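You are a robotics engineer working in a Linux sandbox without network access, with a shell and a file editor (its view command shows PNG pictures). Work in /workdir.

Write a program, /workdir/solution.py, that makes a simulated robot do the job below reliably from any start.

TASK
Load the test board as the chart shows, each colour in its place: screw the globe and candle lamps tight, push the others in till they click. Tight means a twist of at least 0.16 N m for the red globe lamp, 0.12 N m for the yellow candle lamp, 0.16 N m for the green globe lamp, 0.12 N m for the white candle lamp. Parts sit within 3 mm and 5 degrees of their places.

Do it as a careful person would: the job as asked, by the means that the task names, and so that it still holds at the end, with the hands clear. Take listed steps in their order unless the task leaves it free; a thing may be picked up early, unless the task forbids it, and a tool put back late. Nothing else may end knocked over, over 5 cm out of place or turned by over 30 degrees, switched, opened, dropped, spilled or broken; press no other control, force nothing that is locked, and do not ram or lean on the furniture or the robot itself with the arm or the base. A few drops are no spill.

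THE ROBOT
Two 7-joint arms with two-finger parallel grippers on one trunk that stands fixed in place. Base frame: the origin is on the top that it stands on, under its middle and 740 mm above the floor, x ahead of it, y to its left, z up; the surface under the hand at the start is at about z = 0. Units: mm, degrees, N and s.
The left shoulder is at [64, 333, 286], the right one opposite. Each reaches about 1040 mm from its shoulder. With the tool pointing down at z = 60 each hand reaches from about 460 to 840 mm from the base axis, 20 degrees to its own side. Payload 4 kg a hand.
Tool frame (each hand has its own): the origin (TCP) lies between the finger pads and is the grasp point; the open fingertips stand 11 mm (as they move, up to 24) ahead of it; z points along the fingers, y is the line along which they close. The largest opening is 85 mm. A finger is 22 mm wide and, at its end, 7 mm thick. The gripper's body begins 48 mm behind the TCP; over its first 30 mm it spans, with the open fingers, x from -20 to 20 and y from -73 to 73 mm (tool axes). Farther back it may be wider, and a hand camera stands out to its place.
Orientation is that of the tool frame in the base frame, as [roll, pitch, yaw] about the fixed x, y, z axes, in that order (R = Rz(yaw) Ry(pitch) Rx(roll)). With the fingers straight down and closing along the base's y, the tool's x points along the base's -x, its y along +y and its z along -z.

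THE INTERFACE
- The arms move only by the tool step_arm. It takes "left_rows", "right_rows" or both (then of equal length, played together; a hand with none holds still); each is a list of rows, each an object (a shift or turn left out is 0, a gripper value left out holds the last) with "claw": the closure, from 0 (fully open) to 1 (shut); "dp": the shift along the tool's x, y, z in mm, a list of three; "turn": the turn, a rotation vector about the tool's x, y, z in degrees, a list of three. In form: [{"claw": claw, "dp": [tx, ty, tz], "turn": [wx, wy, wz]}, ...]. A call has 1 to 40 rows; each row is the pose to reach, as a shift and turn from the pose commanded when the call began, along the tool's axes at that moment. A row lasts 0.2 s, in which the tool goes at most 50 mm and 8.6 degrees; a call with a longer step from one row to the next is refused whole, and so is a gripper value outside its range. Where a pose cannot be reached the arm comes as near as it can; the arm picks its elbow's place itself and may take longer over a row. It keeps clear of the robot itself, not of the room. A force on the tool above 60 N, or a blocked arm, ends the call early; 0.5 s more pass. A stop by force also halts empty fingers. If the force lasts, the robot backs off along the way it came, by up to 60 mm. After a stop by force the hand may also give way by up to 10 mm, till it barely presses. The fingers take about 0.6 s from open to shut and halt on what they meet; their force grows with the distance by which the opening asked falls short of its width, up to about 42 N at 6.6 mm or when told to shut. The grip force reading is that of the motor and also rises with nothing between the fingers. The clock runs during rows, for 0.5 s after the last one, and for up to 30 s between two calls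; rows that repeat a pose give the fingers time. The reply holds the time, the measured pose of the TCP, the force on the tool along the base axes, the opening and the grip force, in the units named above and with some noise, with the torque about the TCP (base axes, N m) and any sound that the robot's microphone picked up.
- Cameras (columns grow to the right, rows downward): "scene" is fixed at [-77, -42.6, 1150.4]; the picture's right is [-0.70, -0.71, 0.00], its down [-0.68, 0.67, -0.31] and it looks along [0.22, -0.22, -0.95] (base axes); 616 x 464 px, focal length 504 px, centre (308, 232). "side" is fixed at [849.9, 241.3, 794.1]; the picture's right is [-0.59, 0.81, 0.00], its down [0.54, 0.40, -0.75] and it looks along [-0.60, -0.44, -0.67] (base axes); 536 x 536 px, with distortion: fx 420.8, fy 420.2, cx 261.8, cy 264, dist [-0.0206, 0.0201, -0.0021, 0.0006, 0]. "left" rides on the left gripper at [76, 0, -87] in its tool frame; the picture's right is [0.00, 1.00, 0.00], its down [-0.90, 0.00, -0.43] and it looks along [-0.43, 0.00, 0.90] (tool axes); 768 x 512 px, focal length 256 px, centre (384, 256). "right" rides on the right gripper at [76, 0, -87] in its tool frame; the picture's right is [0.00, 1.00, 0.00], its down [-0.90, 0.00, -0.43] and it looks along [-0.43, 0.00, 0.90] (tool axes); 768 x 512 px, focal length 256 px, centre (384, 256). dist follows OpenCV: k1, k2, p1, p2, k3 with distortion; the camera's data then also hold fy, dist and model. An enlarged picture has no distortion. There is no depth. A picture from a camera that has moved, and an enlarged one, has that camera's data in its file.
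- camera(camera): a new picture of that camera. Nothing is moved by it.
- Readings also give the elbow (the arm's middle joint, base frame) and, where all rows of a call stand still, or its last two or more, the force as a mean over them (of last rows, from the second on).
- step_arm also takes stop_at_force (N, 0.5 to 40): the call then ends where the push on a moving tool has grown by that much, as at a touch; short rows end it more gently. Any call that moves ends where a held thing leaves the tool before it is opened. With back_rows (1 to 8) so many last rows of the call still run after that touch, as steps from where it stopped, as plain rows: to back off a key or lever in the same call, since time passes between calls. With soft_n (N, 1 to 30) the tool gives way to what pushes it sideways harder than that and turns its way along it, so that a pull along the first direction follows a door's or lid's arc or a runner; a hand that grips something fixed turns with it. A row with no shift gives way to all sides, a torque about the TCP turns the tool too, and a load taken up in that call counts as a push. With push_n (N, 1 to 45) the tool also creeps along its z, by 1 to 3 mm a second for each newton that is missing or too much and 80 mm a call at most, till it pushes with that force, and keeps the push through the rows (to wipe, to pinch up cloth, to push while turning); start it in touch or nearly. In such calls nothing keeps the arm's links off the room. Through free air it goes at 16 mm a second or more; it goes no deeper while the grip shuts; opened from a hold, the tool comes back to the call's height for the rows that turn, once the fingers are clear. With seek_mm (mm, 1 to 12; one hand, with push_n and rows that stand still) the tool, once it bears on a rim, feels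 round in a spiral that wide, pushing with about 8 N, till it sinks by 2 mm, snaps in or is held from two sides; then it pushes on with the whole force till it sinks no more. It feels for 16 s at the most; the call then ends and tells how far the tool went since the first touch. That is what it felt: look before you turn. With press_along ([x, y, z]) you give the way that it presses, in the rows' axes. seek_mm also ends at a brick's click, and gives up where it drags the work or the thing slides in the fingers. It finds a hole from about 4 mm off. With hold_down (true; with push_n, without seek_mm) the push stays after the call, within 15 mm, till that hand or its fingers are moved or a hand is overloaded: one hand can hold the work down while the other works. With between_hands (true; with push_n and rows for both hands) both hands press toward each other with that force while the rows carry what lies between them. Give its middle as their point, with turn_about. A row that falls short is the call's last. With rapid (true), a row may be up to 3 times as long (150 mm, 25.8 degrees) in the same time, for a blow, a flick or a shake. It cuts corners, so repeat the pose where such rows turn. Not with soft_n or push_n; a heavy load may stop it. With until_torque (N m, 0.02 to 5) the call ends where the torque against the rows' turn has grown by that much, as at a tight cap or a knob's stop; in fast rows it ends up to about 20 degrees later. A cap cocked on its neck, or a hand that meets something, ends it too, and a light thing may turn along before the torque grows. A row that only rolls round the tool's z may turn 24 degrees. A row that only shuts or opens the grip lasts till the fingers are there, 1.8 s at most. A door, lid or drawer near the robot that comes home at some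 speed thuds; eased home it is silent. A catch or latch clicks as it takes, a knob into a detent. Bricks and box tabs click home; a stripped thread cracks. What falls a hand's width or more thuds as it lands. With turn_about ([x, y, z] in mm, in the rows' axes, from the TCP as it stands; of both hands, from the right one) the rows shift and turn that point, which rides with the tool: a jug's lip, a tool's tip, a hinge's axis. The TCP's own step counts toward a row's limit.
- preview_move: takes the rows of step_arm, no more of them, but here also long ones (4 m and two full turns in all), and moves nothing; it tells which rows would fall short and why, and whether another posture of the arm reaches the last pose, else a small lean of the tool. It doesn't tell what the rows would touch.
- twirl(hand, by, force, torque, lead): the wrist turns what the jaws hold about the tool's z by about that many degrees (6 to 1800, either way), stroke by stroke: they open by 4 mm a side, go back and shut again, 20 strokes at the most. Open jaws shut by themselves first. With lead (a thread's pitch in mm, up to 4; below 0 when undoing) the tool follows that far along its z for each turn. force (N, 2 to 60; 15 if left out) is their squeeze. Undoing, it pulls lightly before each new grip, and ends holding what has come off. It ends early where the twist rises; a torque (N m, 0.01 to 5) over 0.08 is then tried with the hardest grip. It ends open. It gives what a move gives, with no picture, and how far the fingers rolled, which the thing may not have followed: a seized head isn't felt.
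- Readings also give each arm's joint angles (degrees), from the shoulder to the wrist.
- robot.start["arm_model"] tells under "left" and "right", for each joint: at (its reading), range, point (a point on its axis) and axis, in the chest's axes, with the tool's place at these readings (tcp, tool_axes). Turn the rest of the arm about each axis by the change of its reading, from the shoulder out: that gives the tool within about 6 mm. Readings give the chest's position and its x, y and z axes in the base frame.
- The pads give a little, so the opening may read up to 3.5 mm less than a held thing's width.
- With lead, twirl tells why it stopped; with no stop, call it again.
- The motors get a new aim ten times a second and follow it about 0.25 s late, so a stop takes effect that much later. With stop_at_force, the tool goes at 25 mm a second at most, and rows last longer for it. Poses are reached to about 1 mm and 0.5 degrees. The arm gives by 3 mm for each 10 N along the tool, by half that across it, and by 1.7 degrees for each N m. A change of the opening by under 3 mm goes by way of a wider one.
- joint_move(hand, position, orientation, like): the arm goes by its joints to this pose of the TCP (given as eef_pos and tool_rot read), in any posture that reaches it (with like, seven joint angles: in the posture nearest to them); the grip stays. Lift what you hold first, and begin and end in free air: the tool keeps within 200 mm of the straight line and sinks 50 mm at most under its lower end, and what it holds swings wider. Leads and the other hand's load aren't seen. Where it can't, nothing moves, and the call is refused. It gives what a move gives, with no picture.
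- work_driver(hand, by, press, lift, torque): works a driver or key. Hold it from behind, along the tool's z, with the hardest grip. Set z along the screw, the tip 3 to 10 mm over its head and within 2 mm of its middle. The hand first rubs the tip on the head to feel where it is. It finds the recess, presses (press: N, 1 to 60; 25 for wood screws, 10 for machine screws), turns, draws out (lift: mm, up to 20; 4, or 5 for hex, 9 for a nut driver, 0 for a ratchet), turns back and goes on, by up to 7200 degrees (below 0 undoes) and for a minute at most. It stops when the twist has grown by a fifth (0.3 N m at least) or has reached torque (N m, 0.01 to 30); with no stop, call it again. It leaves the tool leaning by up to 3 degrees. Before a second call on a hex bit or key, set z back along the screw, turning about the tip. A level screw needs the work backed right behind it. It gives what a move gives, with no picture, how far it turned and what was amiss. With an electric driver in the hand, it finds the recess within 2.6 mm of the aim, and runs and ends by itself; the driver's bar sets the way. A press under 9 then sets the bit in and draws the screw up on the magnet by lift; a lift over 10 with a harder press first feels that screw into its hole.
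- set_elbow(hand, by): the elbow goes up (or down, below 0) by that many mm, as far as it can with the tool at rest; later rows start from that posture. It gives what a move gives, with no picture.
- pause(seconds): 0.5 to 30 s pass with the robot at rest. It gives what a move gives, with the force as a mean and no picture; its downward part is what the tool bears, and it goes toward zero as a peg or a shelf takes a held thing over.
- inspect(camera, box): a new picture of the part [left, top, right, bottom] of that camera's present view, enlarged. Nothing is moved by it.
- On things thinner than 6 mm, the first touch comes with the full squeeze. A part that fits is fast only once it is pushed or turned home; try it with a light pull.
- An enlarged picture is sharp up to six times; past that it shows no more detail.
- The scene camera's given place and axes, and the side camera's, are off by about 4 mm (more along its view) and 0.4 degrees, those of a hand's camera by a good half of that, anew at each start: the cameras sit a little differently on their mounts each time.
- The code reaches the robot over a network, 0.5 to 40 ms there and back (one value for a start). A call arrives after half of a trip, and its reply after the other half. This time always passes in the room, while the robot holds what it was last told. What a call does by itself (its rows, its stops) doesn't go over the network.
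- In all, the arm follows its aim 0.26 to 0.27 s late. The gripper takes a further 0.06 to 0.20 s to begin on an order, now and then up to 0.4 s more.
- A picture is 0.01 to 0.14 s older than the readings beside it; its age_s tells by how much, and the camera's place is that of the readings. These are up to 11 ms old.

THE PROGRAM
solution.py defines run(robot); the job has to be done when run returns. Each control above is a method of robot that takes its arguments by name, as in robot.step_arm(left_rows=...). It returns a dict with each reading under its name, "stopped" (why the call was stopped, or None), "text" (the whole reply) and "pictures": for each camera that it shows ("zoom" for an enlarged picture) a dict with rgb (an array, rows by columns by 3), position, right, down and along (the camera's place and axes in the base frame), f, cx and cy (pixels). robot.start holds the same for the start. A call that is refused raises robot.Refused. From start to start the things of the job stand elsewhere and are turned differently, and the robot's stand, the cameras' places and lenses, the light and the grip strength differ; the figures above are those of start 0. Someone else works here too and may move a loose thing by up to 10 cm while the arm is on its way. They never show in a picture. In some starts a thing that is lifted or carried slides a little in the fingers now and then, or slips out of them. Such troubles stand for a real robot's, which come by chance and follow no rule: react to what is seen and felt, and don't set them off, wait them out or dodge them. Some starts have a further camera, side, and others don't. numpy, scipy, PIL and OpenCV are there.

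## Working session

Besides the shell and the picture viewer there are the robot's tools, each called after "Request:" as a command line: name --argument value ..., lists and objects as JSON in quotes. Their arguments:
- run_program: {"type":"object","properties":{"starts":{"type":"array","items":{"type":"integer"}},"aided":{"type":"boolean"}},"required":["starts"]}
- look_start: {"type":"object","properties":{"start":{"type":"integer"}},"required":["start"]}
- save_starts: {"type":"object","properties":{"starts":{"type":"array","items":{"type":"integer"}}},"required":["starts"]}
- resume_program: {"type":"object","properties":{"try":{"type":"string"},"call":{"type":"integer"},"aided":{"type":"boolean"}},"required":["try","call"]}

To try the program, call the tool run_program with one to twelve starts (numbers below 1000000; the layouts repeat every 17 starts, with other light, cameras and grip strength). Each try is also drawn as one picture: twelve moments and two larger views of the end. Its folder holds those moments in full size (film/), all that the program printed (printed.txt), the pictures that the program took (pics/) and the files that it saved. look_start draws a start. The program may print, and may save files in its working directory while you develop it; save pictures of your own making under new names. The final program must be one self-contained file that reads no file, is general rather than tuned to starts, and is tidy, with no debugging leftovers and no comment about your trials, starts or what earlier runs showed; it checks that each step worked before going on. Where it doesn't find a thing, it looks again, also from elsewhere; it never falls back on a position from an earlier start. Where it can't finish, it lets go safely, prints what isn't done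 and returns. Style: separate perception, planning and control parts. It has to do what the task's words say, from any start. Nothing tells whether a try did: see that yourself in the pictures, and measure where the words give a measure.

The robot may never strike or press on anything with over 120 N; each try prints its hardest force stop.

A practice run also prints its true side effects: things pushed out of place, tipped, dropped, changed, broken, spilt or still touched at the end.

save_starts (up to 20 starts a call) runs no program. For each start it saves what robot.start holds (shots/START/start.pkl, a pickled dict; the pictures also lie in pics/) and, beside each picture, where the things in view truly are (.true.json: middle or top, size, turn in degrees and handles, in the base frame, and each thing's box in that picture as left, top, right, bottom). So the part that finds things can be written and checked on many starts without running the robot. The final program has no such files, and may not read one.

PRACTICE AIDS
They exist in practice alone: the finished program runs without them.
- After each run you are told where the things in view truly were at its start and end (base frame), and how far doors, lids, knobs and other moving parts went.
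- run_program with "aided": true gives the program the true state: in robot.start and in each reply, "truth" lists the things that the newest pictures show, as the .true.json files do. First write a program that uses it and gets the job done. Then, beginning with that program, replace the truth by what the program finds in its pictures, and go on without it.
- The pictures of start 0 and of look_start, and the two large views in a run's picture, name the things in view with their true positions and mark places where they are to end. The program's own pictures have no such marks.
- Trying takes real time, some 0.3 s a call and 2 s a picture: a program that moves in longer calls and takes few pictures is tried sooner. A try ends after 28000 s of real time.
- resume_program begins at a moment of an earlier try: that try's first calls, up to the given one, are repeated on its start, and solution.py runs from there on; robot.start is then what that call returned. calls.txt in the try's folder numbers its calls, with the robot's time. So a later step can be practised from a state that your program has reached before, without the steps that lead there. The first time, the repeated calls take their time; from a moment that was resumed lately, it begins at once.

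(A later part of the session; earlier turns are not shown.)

```bash
cd /workdir; cat src/26*.py src/28*.py src/40*.py src/41*.py src/42*.py src/44*.py
```

```text
def obstacles_around(world, lamp):
    return Obstacles(world.solids(without=[lamp]) + world.columns)


class LampSearch:
    """Finds the pose of a lamp in some views: coarsely by their labels, then finely by their edges."""

    def __init__(self, world, lamp, views):
        self.world, self.lamp, self.kind, self.images = world, lamp, lamp.kind, {}
        others = [place(other.pose, piece.corners) for other in world.lamps
                  if other is not lamp and other.pose is not None for piece in other.kind.pieces]
        for view in views:
            if view.marked is None:
                view.marked = mark_known(view, world)
            self.images[view] = view.marked * ((view.marked == LABEL["mat"]) | ~view.stencil(others, 2.0))
        self.obstacles = obstacles_around(world, lamp)
        self.tables = np.array([suits(finish, lamp.colour) for finish in self.kind.surface[2]])

    def best_views(self, point, count=6):
        views = [view for view, image in self.images.items() if view.lookup(view.project(point[None]), image)[0]]
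        return sorted(views, key=lambda view: view.pixel_size(point))[:count]

    def match(self, poses, views):
        """The lamp's area in the pictures, weighted by how well the labels suit it."""
        points, normals, _ = self.kind.surface
        points, total, count = place(poses, points), 0.0, 1.0
        for view in views:
            labels = view.lookup(view.project(points), self.images[view])
            towards = np.einsum("nij,ni->nj", poses[:, :3, :3], unit(view.eye - points[:, 0]))
            total += 4 * (self.tables[np.arange(len(normals)), labels] * np.maximum(towards @ normals.T, 0)).mean(1)
            count += (labels > 0).mean(1)
        return total / count - 0.05 * np.maximum(-points[..., 2].min(1), 0)

    def seeds(self, centre, reach):
        """Points at which several views show the lamp's colour."""
        if centre is None:
            xs, ys = spaced(*BENCH_X, 7), self.world.board[1, 3] + spaced(-BENCH_HALF_WIDTH, BENCH_HALF_WIDTH, 7)
        else:
            xs, ys = (c + spaced(-reach, reach, 5) for c in centre[:2])
        cells = grid(xs, ys, np.arange(9, 90, 13))
        table = np.maximum(suits("own", self.lamp.colour), -0.4)
        labels = np.array([view.lookup(view.project(cells), image) for view, image in self.images.items()])
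        votes = table[labels].sum(0) / ((labels > 0).sum(0) + 1.5)
        cells, votes = cells[votes > 0.12], votes[votes > 0.12]
        return cells[distinct(cells, votes, 15, 6 if self.lamp.colour in HUES else 30)]

    def guesses(self, seeds):
        """A few likely standing poses and a few likely other ones, with the lamp's heart near a seed."""
        rolls = (0, 90) if self.kind is TUBE else (0,)
        turns = np.array([turn(UP * yaw) @ turn(Y_AXIS * tilt) @ turn(UP * roll)
                          for tilt in (0, 35, 60, 80, 100, 125) for yaw in range(0, 360, 24) for roll in rolls])
        poses = np.tile(turns, (len(seeds), 1, 1, 1))
        poses[..., :3, 3] = seeds[:, None] - turns[:, :3, :3] @ self.kind.heart
        poses[:, turns[:, 2, 2] > 0.99, 2, 3] = 2.0
        poses[..., 2, 3] -= np.minimum(place(poses, self.kind.surface[0])[..., 2].min(-1), 0)
        scores = np.concatenate([self.match(some, self.best_views(seed) or self.images) for seed, some in zip(seeds, poses)])
        poses = poses.reshape(-1, 4, 4)
        ends, standing = np.hstack([poses[:, :3, 3], place(poses, UP * self.kind.length)]), poses[:, 2, 2] > 0.99
        guesses = [poses[group][i] for group, count in ((standing, 3), (~standing, 5))
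                   for i in distinct(ends[group], scores[group], 0.5 * self.kind.length, count)]
        seat = raised(self.world.seat(self.lamp), 3)
        return [seat] * bool(norm(seeds - place(seat, self.kind.heart)).min() < 25) + guesses

    def refine(self, guess):
        """Returns (merit, pose) for the best pose near a guess. The merit of a true pose is about 1."""
        views, leans = self.best_views(place(guess, self.kind.heart)), guess[2, 2] < 0.99
        if len(views) < 2:
            return 0.0, guess
        T = climb(lambda poses: self.match(poses, views), guess, (4, 4, 3, 10 * leans, 10 * leans, 12),
                  self.kind.heart, rounds=4)[1]
        fit, T = fit_lamp(self.lamp, views, T, self.obstacles, (5, 5, 5, 15 * leans, 15 * leans, 15))
        points = place(T, self.kind.surface[0])
        gap = min(self.obstacles.distance(points).min(), points[:, 2].min())
        gap *= norm(T[:3, 3] - self.world.seat(self.lamp)[:3, 3]) > 12
        unlikely = 0.03 * max(-4 - gap, gap - 5, 0) + 0.06 * leans + 0.3 / len(views)
        unlikely += np.clip(0.1 - colour_lead(self.lamp, T, views, self.obstacles), 0, 0.8)
        return fit + 0.7 * self.match(T[None], views)[0] - unlikely, straightened(T, self.kind.heart)

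    def find(self, centre=None, reach=130.0):
        """Returns (merit, pose) for the best pose anywhere on the bench, or near a point."""
        best, seeds = (0.0, None), self.seeds(centre, reach)
        for guess in self.guesses(seeds) if len(seeds) else ():
            best = max(best, self.refine(guess), key=first)
            if best[0] > CERTAIN:
                break
        return best


def well_seen(view, points):
    """Whether a view shows points clearly, from near enough and from above."""
    around = view.project(points)[:, None] + 15 / view.pixel_size(points.mean(0)) * grid((-1, 1), (-1, 1))
    steep = angle_between(view.eye - points, UP) < 58
    return (view.lookup(around) > 0).all(1) & steep & (place(inverse(view.pose), points)[:, 2] < 600)


def presence(world, lamp, view):
    """How well a view shows a lamp where it is thought to be: about 1 if it is there, below 0 if not,
    and 0 if that place is out of sight."""
    labels = visible_labels(lamp, lamp.pose, view, obstacles_around(world, lamp))
    return np.mean([suits(finish, lamp.colour)[label] for finish, label in labels] or [0.0])


def measure_lamp(world, lamp, views):
    """Refines the pose of a lamp on the bench from close views. Returns (quality of the fit, pose).
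    The quality is no better than what the newest view shows."""
    obstacles, leans = obstacles_around(world, lamp), 12.0 * (not stands(lamp.pose))
    roll = 0.0 if lamp.kind.lead else 1.0 if lamp.kind.plug_top else 15.0
    quality, T = fit_lamp(lamp, views, lamp.pose, obstacles, (4, 4, 3, leans, leans, roll), axes=lamp.pose[:3, :3])
    newest = lamp_edges(views[-1], lamp, T, obstacles, 1.0)
    return min(quality, 1.5 * newest.agreement(T).mean()) if newest else quality, straightened(T, lamp.kind.heart)


def find_plug(lamp, T, views, obstacles):
    """Turns a round lamp about its axis until its plug fits the views. Returns (how clear that is, pose)."""
    def score(S):
        edges = [e for view in views if (e := lamp_edges(view, lamp, S, obstacles, 0.8))]
        return sum((e.agreement(S) - 0.3)[e.points[:, 2] < lamp.kind.plug_top].sum() for e in edges)

    yaws = np.arange(0, 180, 7.5)
    scores = ndimage.gaussian_filter1d([score(T @ turn(UP * yaw)) for yaw in yaws], 0.7, mode="wrap")
    best = yaws[scores.argmax()]
    T = fit_lamp(lamp, views, T @ turn(UP * best), obstacles, (0.3, 0.3, 0.3, 0, 0, 10), (1, 0.8, 0.8), T[:3, :3])[1]
    return scores.max() - scores[np.abs(wrap(yaws - best, 180)) > 25].max(), T


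def measure_held(world, lamp, view, held):
    """Refines the pose of a held lamp in the tool's frame. Returns (quality of the fit, pose).
    The lamp is taken to have slid or swung between the pads only if the view clearly says so."""
    obstacles, T, axes = Obstacles(world.solids(without=[lamp])), view.tool @ held, view.tool[:3, :3]
    best = fit_lamp(lamp, [view], T, obstacles, (0.5, 0.3, 0.5, 0.5, 0.7, 0.7), (1.5, 1, 1), axes)
    ways = [-UP] + [axes[:, 2]] * bool(axes[2, 2] > -0.95)
    starts = [pose(way * slide) @ T for way in ways for slide in (-3, 3, 6, 9, 13)]
    starts += [turn(axes[:, 1] * angle, view.tool[:3, 3]) @ T for angle in (-14, -9, -4, 4, 9, 14)]
    for start in starts:
        quality, S = fit_lamp(lamp, [view], start, obstacles, (0.7, 0.3, 1.0, 0.5, 1.5, 0.7), (2, 1), axes)
        best = max(best, (0.85 * quality - 0.02, S), key=first)
    return best[0], inverse(view.tool) @ best[1]


def stands_there(world, lamp, view):
    """Whether a view shows a lamp in its socket upright and as deep as it is thought to be."""
    quality, T = fit_lamp(lamp, [view], lamp.pose, obstacles_around(world, lamp), (0.5, 0.5, 6, 1.5, 1.5, 3))
    return quality > POOR_FIT and norm(T[:3, 3] - lamp.pose[:3, 3]) < 4.5 and angle_between(T[:3, 2], UP) < 4
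# ======================================================================================
# Planning
# ======================================================================================

ROW_SHIFT, ROW_TURN = 45.0, 8.0     # the most that the tool moves in one row
SURVEY_HEIGHT = 340.0
PARKING_RADIUS, PARKING_HEIGHT = 250.0, 460.0     # of an idle hand, from its arm's foot
LOOK_HEIGHTS = (160.0, 240.0, SURVEY_HEIGHT)
LEANS = (0, *(sign * a for a in (12, 24, 36, 45, 54, 63, 76, 90, 110) for sign in (1, -1)))     # of the tool on a lamp
LIFT, HOVER = 20.0, 40.0            # how far a lamp is above its first and its last place when it is carried
RELEASE_GAP = 12.0                  # by which the jaws open to let go


class ArmModel:
    """The kinematics of one arm. It predicts the postures that the arm takes along a path."""

    def __init__(self, start, side):
        model = start["arm_model"][side]
        chest = pose(start["chest position"], np.transpose(start["chest axes"]))
        self.zero, self.limits = np.array(model["at"]), np.array(model["range"])
        self.points = place(chest, model["point"])
        self.axes = unit(np.array(model["axis"]) @ chest[:3, :3].T)
        self.tool = chest @ pose(model["tcp"], np.transpose(model["tool_axes"]))
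        self.foot = self.points[0] * (1, 1, 0)
        self.shoulder = self.foot + UP * self.points[1, 2]
        self.upper, self.fore, self.last = norm(np.diff([*self.points[1::2], self.tool[:3, 3]], axis=0))
        self.column = cylinder(48, (0, self.shoulder[2]), *self.foot[:2])
        self.own_space = cylinder(100, (self.shoulder[2] - 60, 700), *self.foot[:2])     # where its upper arm is

    def forward(self, joints):
        """The tool's pose, and a point on each joint's axis with its direction."""
        turns = Rotation.from_rotvec(self.axes * np.radians(joints - self.zero)[:, None]).as_matrix()
        points, axes, R, shift = np.empty((7, 3)), np.empty((7, 3)), np.eye(3), np.zeros(3)
        for i in range(7):
            points[i], axes[i] = R @ self.points[i] + shift, R @ self.axes[i]
            R = R @ turns[i]
            shift = points[i] - R @ self.points[i]
        return pose(shift, R) @ self.tool, points, axes

    def follow(self, joints, path):
        """Joint angles at the end of a path and (shoulder, elbow, wrist) along it, or None if it fails."""
        joints, bones = np.array(joints, float), []
        low, high = self.limits.T + np.array([[2.0], [-2.0]])
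        low, high = np.minimum(low, joints), np.maximum(high, joints)
        tool, points, axes = self.forward(joints)
        for goal in path:
            before = joints
            for attempt in range(5):
                error = np.r_[(goal[:3, 3] - tool[:3, 3]) / 1000,
                              cv2.Rodrigues(goal[:3, :3] @ tool[:3, :3].T)[0].ravel()]
                if norm(error[:3]) < 0.001 and norm(error[3:]) < 0.005:
                    break
                free = np.ones(7)
                free[[0, 2, 4]] = ((joints > low) & (joints < high))[[0, 2, 4]] | (attempt == 0)
                J = np.r_[np.cross(axes, tool[:3, 3] - points).T / 1000, axes.T] * free
                step = np.degrees(J.T @ np.linalg.solve(J @ J.T + 1e-6 * np.eye(6), error))
                joints = joints + step
                joints[[0, 2, 4]] = np.clip(joints, low, high)[[0, 2, 4]]
                tool, points, axes = self.forward(joints)
            else:
                return None
            if (joints < low).any() or (joints > high).any() or np.abs(joints - before).max() > 45:
                return None
            bones.append(points[1::2])
        return joints, np.array(bones)

    def strain(self, tools):
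        """How near tool poses take the arm to its limits with the elbow up: 0 is easy, from 1 on it fails."""
        along = tools[..., :3, 2]
        reach = tools[..., :3, 3] - self.last * along - self.shoulder
        length, line = norm(reach), unit(reach)
        part = (self.upper ** 2 - self.fore ** 2 + length ** 2) / (2 * length)
        height = np.sqrt(np.maximum(self.upper ** 2 - part ** 2, 0))
        elbow = line * part[..., None] + unit(UP - line * line[..., 2:]) * height[..., None]
        bend = angle_between(reach - elbow, along)
        return np.max([(290 - length) / 38, (length - 670) / 55, (bend - 95) / 20, (22 - bend) / 30,
                       (np.abs(self.roll(tools)) - 110) / 62, 0 * length], axis=0)

    def roll(self, tools):
        """The tool's roll from the easiest one, in which its camera faces away from the arm's foot."""
        along, camera = tools[..., :3, 2], tools[..., :3, 0]
        level = camera - (along - UP) * (camera[..., 2] / (along[..., 2] - 1))[..., None]
        return wrap(heading(tools[..., :3, 3] - self.last * along - self.foot) - heading(level))

    def upright(self, position, roll=0.0):
        """The tool pose at a position with the fingers straight down."""
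        return pose(position) @ turn(UP * (heading(position - self.foot) - roll)) @ turn(X_AXIS * 180)

    def posture(self, tool):
        """Joint angles with the elbow up for an easy tool pose."""
        ahead = np.array([0, 10, 0, 90, 0, 80, 0.0])
        return self.follow(ahead, sweep(self.forward(ahead)[0], tool, pivot=self.foot))[0]

    def viewpoints(self):
        """Easy tool poses above the bench from which to look."""
        places = [self.foot + place(turn(UP * bearing), (radius, 0, height)) for bearing in range(-100, 101, 10)
                  for radius in range(260, 680, 45) for height in LOOK_HEIGHTS]
        tools = np.array([self.upright(position, roll) for position in places for roll in range(-120, 121, 30)])
        return tools[(self.strain(tools) < 0.5) & (tools[:, 0, 3] > 60)]

    def elbow_drop(self, joints):
        """How far the elbow is swung from its highest place, in degrees."""
        shoulder, elbow, wrist = self.forward(joints)[1][1::2]
        line = unit(wrist - shoulder)
        return angle_between(np.cross(line, elbow - shoulder), np.cross(line, UP))

    def solids(self, joints):
        """The arm above its column, with the hand."""
        tool, points, _ = self.forward(joints)
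        chain = [*points[1::2], place(tool, (0, 0, -95))]
        return ([rod(a, b, r) for a, b, r in zip(chain, chain[1:], (58, 52, 46))]
                + [box((-22, 22), (-75, 75), (-100, 24)).moved(tool), box((0, 96), (-47, 47), (-180, -76)).moved(tool)])


def sweep(a, b, extra_turns=0, pivot=None, shift=ROW_SHIFT, angle=ROW_TURN):
    """Tool poses from a (left out) to b: straight, or on an arc round a pivot."""
    lean = swing(a[:3, 2], b[:3, 2])
    twist = turn_vector(inverse(turn(lean) @ a) @ b)[2] + 360 * extra_turns
    if pivot is None:
        def position(s):
            return a[:3, 3] + s * (b[:3, 3] - a[:3, 3])
    else:
        p, q = a[:3, 3] - pivot, b[:3, 3] - pivot

        def position(s):
            radius, height, bearing = np.dot((1 - s, s), [(norm(v[:2]), v[2], heading(v)) for v in (p, q)])
            return pivot + place(turn(UP * bearing), (radius, 0, height))
    speed = 8 * norm(np.diff([position(s) for s in np.linspace(0, 1, 9)], axis=0)).max()
    count = int(np.ceil(max(speed / shift, np.hypot(norm(lean), twist) / angle, 1)))
    return [pose(position(s), (turn(lean * s) @ a @ turn(UP * twist * s))[:3, :3])
            for s in np.arange(1, count + 1) / count]


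@dataclass(eq=False)
class ArmState:
    tool: np.ndarray
    joints: np.ndarray
    opening: float


class Router:
    """Finds paths that an arm can follow clear of the things, of the robot's post and of the other arm."""

    def __init__(self, world, model, other_arm, without=(), socket=None):
        self.model = model
        shared = world.solids(without, socket) + world.surroundings() + list(other_arm)
        self.for_links = Obstacles(shared + [column for column in world.columns if column is not model.column])
        self.for_hand = Obstacles(shared + world.columns + [model.own_space])

    def with_solids(self, solids):
        router = copy.copy(self)
        router.for_hand = Obstacles(self.for_hand.solids + solids)
        return router

    def clearance(self, tools, opening, load=None, limit=15.0):
        """The least distance from any obstacle of the hand, with the points of its load, at these poses."""
        points = hand_points(round(opening))
        if load is not None:
            points = np.vstack([points, load])
        return self.for_hand.distance(place(np.asarray(tools), points), limit).min()

    def follow(self, joints, path):
        """The joint angles at the end of a path, or None if the arm can't follow it with its links clear."""
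        result = self.model.follow(joints, path)
        if result is None:
            return None
        joints, bones = result
        shares = np.linspace(0, 1, 9)[:, None, None, None]
        links = bones[:, :2] + shares * (bones[:, 1:] - bones[:, :2])
        return joints if self.for_links.distance(links, 75.0).min() > 70 else None

    def route(self, state, goal, load=None):
        """A path that rises, crosses as low as it can and comes down to a goal: (poses, last joint angles) or None.
        Between two high poses it may cross directly."""
        start = state.tool
        low, high = sorted((start[2, 3], goal[2, 3]))
        levels = [z for rise in (0, 25, 50, 80, 120, 170, 230, 300) if (z := min(high, SURVEY_HEIGHT) + rise) < 450]
        corners = [(start, goal)] * int(low > LOOK_HEIGHTS[0] - 10)
        corners += [(raised(start, z - start[2, 3]), raised(goal, z - goal[2, 3])) for z in levels]
        for margin, (a, b) in itertools.product((12.0, 5.0), corners):
            if self.clearance([a, b], state.opening, load) < margin:
                continue
            for turns, pivot in itertools.product(self.turn_choices(a, b), (None, self.model.foot)):
                crossing = sweep(a, b, turns, pivot)
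                if self.model.strain(np.array(crossing)).max() > 1.3:
                    continue
                if self.clearance(sweep(a, b, turns, pivot, 20, 12), state.opening, load) < margin:
                    continue
                path = sweep(start, a) + [a] if abs(a[2, 3] - start[2, 3]) > 1 else []
                path += crossing + ([b] + sweep(b, goal) if abs(b[2, 3] - goal[2, 3]) > 1 else [])
                joints = self.follow(state.joints, path)
                if joints is not None:
                    return path, joints
        return None

    @staticmethod
    def turn_choices(a, b):
        """The short way round, then the long way round."""
        twist = turn_vector(inverse(turn(swing(a[:3, 2], b[:3, 2])) @ a) @ b)[2]
        return 0, -1 if twist > 0 else 1

    def first_reachable(self, state, goals, count=12):
        """The path to the first of some goals that is clear and has a route, or None."""
        clear = (goal for goal in goals if self.clearance([goal], state.opening, limit=25.0) > 20)
        routes = (self.route(state, goal) for goal in itertools.islice(clear, count))
        return next((route[0] for route in routes if route), None)

    def effort(self, state, tools):
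        """About how many seconds it takes to get to each of some tool poses."""
        shift = tools[:, :3, 3] - state.tool[:3, 3]
        roll = np.abs(self.model.roll(tools) - self.model.roll(state.tool))
        return np.maximum(norm(shift[:, :2]) / 200, roll / 40) + np.abs(shift[:, 2]) / 200


@functools.lru_cache(maxsize=None)
def free_field():
    """For each pixel of a hand camera, how many pixels away the picture's rim or the open fingers are."""
    picture = dict(f=HAND_FOCAL, cx=HAND_PICTURE[0] / 2, cy=HAND_PICTURE[1] / 2, rgb=np.zeros((*HAND_PICTURE[::-1], 3)))
    free = ~View(picture, Optics(HAND_CAMERA), opening=FULL_OPENING).covered
    return ndimage.distance_transform_edt(np.pad(free[1:-1, 1:-1], 1))


def foresee(tools, points):
    """For each tool pose and each point: the room around it in the hand camera's picture (mm), and its depth."""
    cameras = tools @ HAND_CAMERA
    local = (points - cameras[:, None, :3, 3]) @ cameras[:, :3, :3]
    depth = np.maximum(local[..., 2], 1.0)
    pixels = np.clip(HAND_FOCAL * local[..., :2] / depth[..., None] + HAND_PICTURE / 2, 0, HAND_PICTURE - 1).astype(int)
    return free_field()[pixels[..., 1], pixels[..., 0]] * depth / HAND_FOCAL, depth


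def zoom_frame(tool, points, margin):
    """The part of a hand camera's picture that shows some points with a margin: [left, top, right, bottom]."""
    local = place(inverse(tool @ HAND_CAMERA), points)
    scale = HAND_FOCAL / np.maximum(local[:, 2:], 20.0)
    pixels = local[:, :2] * scale + HAND_PICTURE / 2
    low, high = (pixels - margin * scale).min(0), (pixels + margin * scale).max(0)
    size = np.round(HAND_PICTURE * np.clip(((high - low) / HAND_PICTURE).max(), 1 / 6, 1))
    corner = np.round(np.clip((low + high - size) / 2, 0, HAND_PICTURE - size))
    return [int(value) for value in (*corner, *(corner + size))]


def plan_overview(router, state, cells, need, visited):
    """A path to the viewpoint that best shows the cells still in need of a look, or None."""
    tools = router.model.viewpoints
    tools = tools[tools[:, 2, 3] == SURVEY_HEIGHT]
    room, depth = foresee(tools, cells)
    steep = angle_between((tools @ HAND_CAMERA)[:, None, :3, 3] - cells, UP) < 55
    gain = ((room > 25) & (depth < 560) & steep) @ need
    for tool in visited:
        gain *= np.clip(norm(tools[:, :3, 3] - tool[:3, 3]) / 150, 0.2, 1)
    order = np.argsort(-gain / (6 + router.effort(state, tools)))
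    return router.first_reachable(state, tools[order[gain[order] > 0.12 * len(cells)]])


def plan_look(router, state, points, slant, earlier, blockers, details):
    """A path to a viewpoint that shows some points from close by at about a slant from above, or None. Some details
    should not be hidden. Slanted looks come from other sides than the earlier views; steep ones have the camera
    turned otherwise."""
    tools, centre = router.model.viewpoints, points.mean(0)
    cameras = tools @ HAND_CAMERA
    sight = cameras[:, :3, 3] - centre
    cost = 0.25 * router.effort(state, tools) + norm(sight) / 160 + ((angle_between(sight, UP) - slant) / 12) ** 2
    for view in earlier:
        if slant > 30:
            cost += 2.5 * np.cos(np.radians(heading(sight) - heading(view.eye - centre))) ** 2
        else:
            cost += 4 * np.maximum(cameras[:, :3, 0] @ view.pose[:3, 0], 0)
    cost[foresee(tools, points)[0].min(1) < 20] = np.inf
    best = [i for i in np.argsort(cost)[:300] if cost[i] < np.inf]
    if not best:
        return None
    hidden = blockers.hides(cameras[best, None, :3, 3], details).mean(1)
    return router.first_reachable(state, tools[best][np.argsort(cost[best] + 7 * hidden)])


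def plan_parking(world, model):
    """The state in which an idle arm is least in the way: drawn up, and turned outward as far as there is room."""
    room = Obstacles(world.surroundings())
    for bearing in np.sign(model.foot[1]) * np.arange(60, -11, -10) * (world.board is not None):
        tool = model.upright(model.foot + place(turn(UP * bearing), (PARKING_RADIUS, 0, PARKING_HEIGHT)))
        if room.distance(place(tool, hand_points(round(FULL_OPENING)))).min() > 25:
            break
    return ArmState(tool, model.posture(tool), FULL_OPENING)
```

```bash
cd /workdir; cat src/46*.py src/48*.py src/60*.py
```

```text
@dataclass(eq=False)
class Grip:
    """A way to hold a lamp."""
    tool: np.ndarray        # in the lamp's frame
    hold: Hold
    cost: float
    opening: float = None   # with which the fingers come to it

    @property
    def lean(self):
        return angle_between(self.tool[:3, 2], -UP)


@dataclass(eq=False)
class Transfer:
    """A plan to take a lamp with one hand and to bring it to a target pose."""
    side: str
    grip: Grip
    target: np.ndarray
    cost: float


def grips_on(kind, T):
    """The ways to close the jaws on a lamp in a pose. The tool may lean about the line of the jaws,
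    and on a lamp that lies low the pads may bear near their ends."""
    level = heading(np.cross(T[2, :3], UP))
    for hold in kind.holds:
        bites = ((14, 0),) if stands(T) else ((14, 0), (9, 3), (6, 5), (4, 7), (3, 8.5), (0, 11))[:5 + hold.flat]
        for direction, lean, height in itertools.product(hold.directions or level + np.arange(0, 360, 15), LEANS, hold.heights):
            frame = pose(UP * height) @ turn(UP * (direction - 90)) @ turn(X_AXIS * 180) @ turn(Y_AXIS * lean)
            rise = (T @ frame)[2, :3]
            if abs(rise[1]) > (0.75 if hold.directions else 0.3) or rise[2] > -0.4:
                continue
            cost = hold.cost + 0.2 * hold.heights.index(height) + 4 * abs(rise[1]) + 2 * (1 + rise[2])
            cost += 0.6 * (kind is SPOT and frame[2, 0] >= 0)     # the camera would not see the plug
            for i, (depth, aside) in enumerate(bites):
                shift = (np.sign(rise[0]) * aside * (abs(rise[0]) > 0.1), 0, depth - fingertip(hold.width))
                yield Grip(frame @ pose(shift), hold, cost + 0.15 * i ** 2 * (0.5 if hold.flat else 1))


def way_out(tool, length):
    """A pose from which the fingers come to a tool pose: above it, in the plane of the pads."""
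    return pose(unit(UP - tool[:3, 1] * tool[2, 1]) * length) @ tool


def above_lamp(kind, T, grip):
    """The tool pose on the way to a grip at which the fingertips are just clear of the lamp's top."""
    tips = place(T @ grip.tool, grid((-PAD_HALF_WIDTH, PAD_HALF_WIDTH), [0], [fingertip(grip.opening)]))
    return way_out(T @ grip.tool, place(T, kind.corners)[:, 2].max() - tips[:, 2].min() + 18)


def room_to_let_go(router, tool, width):
    """The least distance from any obstacle of a hand that opens at a pose and rises from it."""
    return router.clearance([raised(tool, h) for h in (0, 15, 35, 60, 90, 125)], width + RELEASE_GAP, limit=8.0)


class TransferPlanner:
    """Chooses a hand, a grip and a target pose for a lamp. The routers leave that lamp out."""

    def __init__(self, kind, start, routers, states):
        self.kind, self.start, self.routers, self.states, self.known = kind, start, routers, states, {}
        self.own = Obstacles(solid.moved(start) for solid in kind.solids)
        self.grips = list(grips_on(kind, start))

    def once(self, key, function, *arguments):
            self.known[key] = function(*arguments)

    def grip_penalty(self, side, grip):
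        """Sets the opening for a grip and returns a cost for the lack of room around it; inf if it collides."""
        router, tool, width = self.routers[side], self.start @ grip.tool, grip.hold.width
        room, points = router.clearance([tool], width, limit=8.0), hand_points(round(width))
        knuckles = points[points[:, 2] < fingertip(width) - PAD_LENGTH - 1]
        if room < 1.2 or self.own.distance(place(tool, knuckles), 1.0).min() < -0.5:
            return np.inf
        options, corridor = [], np.array([way_out(tool, length) for length in (0, 10, 22, 36, 52, 70, 95, 125)])
        for extra in (22, 15, 9):
            points = place(corridor, hand_points(round(width + extra)))
            rooms = router.for_hand.distance(points, 8.0).min(1)
            if rooms.min() > 1.2 and rooms[4:].min() > 6 and self.own.distance(points[:4], 3.0).min() > 1.5:
                options.append((0.2 * (8 - min(rooms.min(), room)) + 0.06 * (22 - extra), width + extra))
                if rooms.min() >= room:
                    break
        penalty, grip.opening = min(options, default=(np.inf, None))
        return penalty

    def target_penalty(self, side, tool, width):
        room = room_to_let_go(self.routers[side], tool, width)
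        return 0.2 * (8 - room) if room > 1.0 else np.inf

    def reachable(self, targets, sides, into_socket):
        """(cost, side, grip's index, target's index) for the transfers with both ends within reach."""
        tools, found = np.array([grip.tool for grip in self.grips]).reshape(-1, 4, 4), []
        taking, placing = self.start @ tools[:, None], targets @ tools[:, None]
        lean = angle_between(placing[..., :3, 2], -UP)
        base = np.array([grip.cost for grip in self.grips])[:, None] + (lean / 40) ** 2
        base += (lean > 1) * (1.2 if self.kind.lead and into_socket else 0.2)
        for side in sides:
            model = self.routers[side].model
            strains = [np.maximum(model.strain(T), model.strain(raised(T, 70))) for T in (taking, placing)]
            costs = base + 2.5 * (strains[0] ** 2 + strains[1] ** 2) + np.abs(model.roll(placing) - model.roll(taking)) / 400
            costs += bool(self.kind.lead and into_socket) * (model.roll(placing) + 180) / 300
            found += [(costs[g, t], side, g, t) for g, t in np.argwhere(np.maximum(*strains) < 0.95)]
        return found

    def approach(self, side, grip):
        """The arm's state once it has lifted the lamp, or None if it can't get there."""
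        router, tool = self.routers[side], self.start @ grip.tool
        state = dataclasses.replace(self.states[side], opening=grip.opening)
        coming = router.with_solids(self.own.solids).route(state, above_lamp(self.kind, self.start, grip))
        joints = coming and router.follow(coming[1], [tool, way_out(tool, LIFT)])
        return None if joints is None else ArmState(way_out(tool, LIFT), joints, grip.hold.width)

    def best(self, targets, sides=SIDES, into_socket=True, limit=np.inf):
        """The cheapest transfer to one of some target poses that an arm can do from end to end, or None."""
        queue = [(*entry, False) for entry in self.reachable(targets, sides, into_socket)]
        heapq.heapify(queue)
        failures = collections.Counter()
        while queue and queue[0][0] < limit and failures.total() < 60:
            cost, side, g, t, checked = heapq.heappop(queue)
            grip, router = self.grips[g], self.routers[side]
            goal = targets[t] @ grip.tool
            if not checked:
                cost += self.once(g, self.grip_penalty, side, grip)
                if cost < np.inf:
                    key = (np.round(goal, 1) + 0.0).tobytes(), grip.hold
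                    cost += self.once(key, self.target_penalty, side, goal, grip.hold.width)
                    heapq.heappush(queue, (cost, side, g, t, True))
            elif failures[side, g] < 3 and (lifted := self.once((side, g), self.approach, side, grip)):
                carrying = router.route(lifted, raised(goal, HOVER), place(inverse(grip.tool), self.kind.skin))
                if carrying and router.follow(carrying[1], [goal]) is not None:
                    return Transfer(side, grip, targets[t], cost)
                failures[side, g] += 1
        return None


def socket_targets(world, lamp):
    """The poses in which a lamp can go into its socket: a plug fits two ways, a thread any way."""
    seat = raised(world.seat(lamp), THREAD_TURNS * lamp.kind.lead)
    return np.array([seat @ turn(UP * yaw) for yaw in range(0, 360, 15 if lamp.kind.lead else 180)])


def likely_side(models, points, active):
    """The side whose hand gets to some points most easily."""
    def effort(side):
        tools = np.array([models[side].upright(point * (1, 1, 0) + UP * 90) for point in points])
        return (models[side].strain(tools) ** 2).sum() + norm(tools[:, :3, 3] - models[side].foot).sum() / 2000

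    return min(models, key=lambda side: effort(side) + 0.1 * (side != active))


def held_between_pads(held, grip):
    """The pose that a lamp takes in the tool's frame when the jaws close: in their middle, and square to them."""
    planned, point = inverse(grip.tool), UP * grip.tool[2, 3]
    if grip.hold.flat:
        held = turn(swing(held[:3, :3] @ grip.tool[:3, 1], Y_AXIS), place(held, point)) @ held
    return pose(Y_AXIS * (place(planned, point) - place(held, point))) @ held


def plan_rise(model, state):
    """A path straight up until the fingers are above all lamps, or as far as the arm can go."""
    path, joints = [], state.joints
    for height in spaced(0, max(LOOK_HEIGHTS[0] - state.tool[2, 3], 0), 20)[1:]:
        result = model.follow(joints, [way_out(state.tool, height)])
        if result is None:
            break
        path, joints = path + [way_out(state.tool, height)], result[0]
    return path


def plan_catch(router, state, seat, lead):
    """Tool poses that turn a held lamp about its socket's axis, by up to a quarter turn, so that its thread takes."""
    path, joints = [], state.joints
    for angle in range(6, 91, 6):
        tool = raised(turn(UP * -angle, seat[:3, 3]) @ state.tool, -lead * angle / 360)
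        joints = router.follow(joints, [tool])
        if joints is None or router.model.strain(tool) > 0.97 or room_to_let_go(router, tool, state.opening) < 2:
            break
        path.append(tool)
    return path


def roll_room(router, state, sign):
    """By how many degrees the tool can roll one way (1 or -1) from where it is."""
    joints, angle, roll = state.joints, 0.0, router.model.roll(state.tool)
    while sign * roll + angle < 140:
        joints = router.follow(joints, [state.tool @ turn(UP * sign * (angle + 10))])
        if joints is None or np.abs(joints[6] - router.model.limits[6]).min() < 15:
            break
        angle += 10
    return angle


def screwing_pose(model, lamp, roll):
    """The tool pose in which the jaws are round an upright lamp, right on its axis."""
    hold = lamp.kind.holds[0]
    return model.upright(lamp.pose[:3, 3] + UP * (hold.heights[0] + fingertip(hold.width) - 14), roll)


# ======================================================================================
# Control
# ======================================================================================

TOUCH_FORCE, PRESS_FORCE = 4.0, 14.0


class Setback(Exception):
    """A step did not work as planned."""


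class Hand:
    """Moves one arm and keeps its newest readings."""

    def __init__(self, robot, side, readings):
        self.robot, self.side, self.readings = robot, side, readings
        self.model = ArmModel(robot.start, side)
        self.sounds = ""        # all that was heard since it was last cleared

    def call(self, name, **arguments):
        try:
            reply = getattr(self.robot, name)(**arguments)
        except self.robot.Refused as refusal:
            raise Setback(f"a call was refused ({refusal})") from refusal
        self.readings.update(reply)
        self.sounds += str(reply.get("heard", ""))
        return reply

    def read(self, name):
        return np.array(self.readings[f"{self.side}_{name}"], float)

    @property
    def tool(self):
        return pose(self.read("eef_pos"), Rotation.from_euler("xyz", self.read("tool_rot"), degrees=True).as_matrix())

    @property
    def opening(self):
        return float(np.clip(self.read("width"), 0, FULL_OPENING))

    @property
    def state(self):
        return ArmState(self.tool, self.read("joint angles"), self.opening)

    @property
    def solids(self):
        return self.model.solids(self.read("joint angles"))

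    def rows(self, path, opening=None):
        back = inverse(self.tool)
        rows = [{"dp": (back @ T)[:3, 3].tolist(), "turn": turn_vector(back @ T).tolist()} for T in path]
        if opening is not None:
            rows[0]["claw"] = float(np.clip(1 - opening / FULL_OPENING, 0, 1))
        return rows

    def play(self, rows, **options):
        """Runs rows; returns why they were stopped, or None."""
        reply = self.call("step_arm", **{f"{self.side}_rows": rows}, **options)
        if any("out of reach" in key for key in reply):
            raise Setback("the arm fell short of a pose")
        return reply["stopped"]

    def travel(self, path, opening=None):
        """Follows a path through free air."""
        while path:
            turned = np.cumsum([0] + [norm(turn_vector(inverse(a) @ b)) for a, b in zip(path, path[1:36])])
            count = int((turned < 160).sum())
            stop = self.play(self.rows(sweep(self.tool, path[0], shift=49, angle=8.5) + path[1:count], opening))
            if stop:
                raise Setback(f"a move was stopped ({stop})")
            path, opening = path[count:], None

    def move_to(self, goal, step=25.0):
        self.travel(sweep(self.tool, goal, shift=step))

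    def settle(self, goal, within=0.6, tries=3):
        """Corrects the tool's pose until it is close to a goal."""
        for _ in range(tries):
            error = inverse(self.tool) @ goal
            if norm(error[:3, 3]) < within and norm(turn_vector(error)) < within:
                return
            self.move_to(goal)

    def feel_to(self, goal, force=TOUCH_FORCE, step=4.0):
        """Moves slowly to a goal; returns whether a touch ended the move."""
        shift = max(step, norm(goal[:3, 3] - self.tool[:3, 3]) / 39)
        return self.play(self.rows(sweep(self.tool, goal, shift=shift)), stop_at_force=force) is not None

    def press_down(self, force, **options):
        self.play([{}] * 4, push_n=force, press_along=(-self.tool[2, :3]).tolist(), **options)

    def set_opening(self, opening):
        self.play(self.rows([self.tool], opening))

    def holds(self, width):
        return -5.0 < self.opening - width < 3.0

    def roll_by(self, angle, lead=0.0, **options):
        """Rolls the tool about its own z, going ahead by a lead for each turn; returns why it was stopped, or None."""
        angles = np.linspace(0, angle, int(abs(angle) / 15) + 2)[1:]
        return self.play([{"dp": [0, 0, lead * a / 360], "turn": [0, 0, a]} for a in angles], **options)

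    def twist_further(self, angle):
        """Turns the tool on a little and returns the torque with which it then twists what it holds."""
        self.play([{"turn": [0, 0, angle]}] * 4)
        return -self.read("torque") @ self.tool[:3, 2]

    def lift_elbow(self):
        if self.model.elbow_drop(self.read("joint angles")) > 35:
            self.call("set_elbow", hand=self.side, by=300)


class Eyes:
    """Takes pictures and makes views of them."""

    def __init__(self, robot, hands):
        self.robot, self.hands = robot, hands
        self.optics = {side: Optics(HAND_CAMERA) for side in SIDES}
        self.optics["scene"] = Optics(camera_pose(robot.start["pictures"]["scene"]))

    def view(self, camera, picture):
        arms = [solid for side, hand in self.hands.items() for solid in hand.solids[:2 if side == camera else None]]
        carrier = (self.hands[camera].tool, self.hands[camera].opening) if camera in SIDES else ()
        return View(picture, self.optics[camera], arms, *carrier)

    def wide(self, camera):
        return self.view(camera, self.robot.camera(camera=camera)["pictures"][camera])

    def zoom(self, side, points, margin=12.0):
        """An enlarged view of some points, with a margin in mm around them."""
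        frame = zoom_frame(self.hands[side].tool, points, margin)
        return self.view(side, self.robot.inspect(camera=side, box=frame)["pictures"]["zoom"])

    def balance(self, views):
        """Sets the colours of each camera from its wide views."""
        for optics in self.optics.values():
            optics.balance([view.rgb for view in views if view.optics is optics])
        for view in views:
            view.forget_labels()
```

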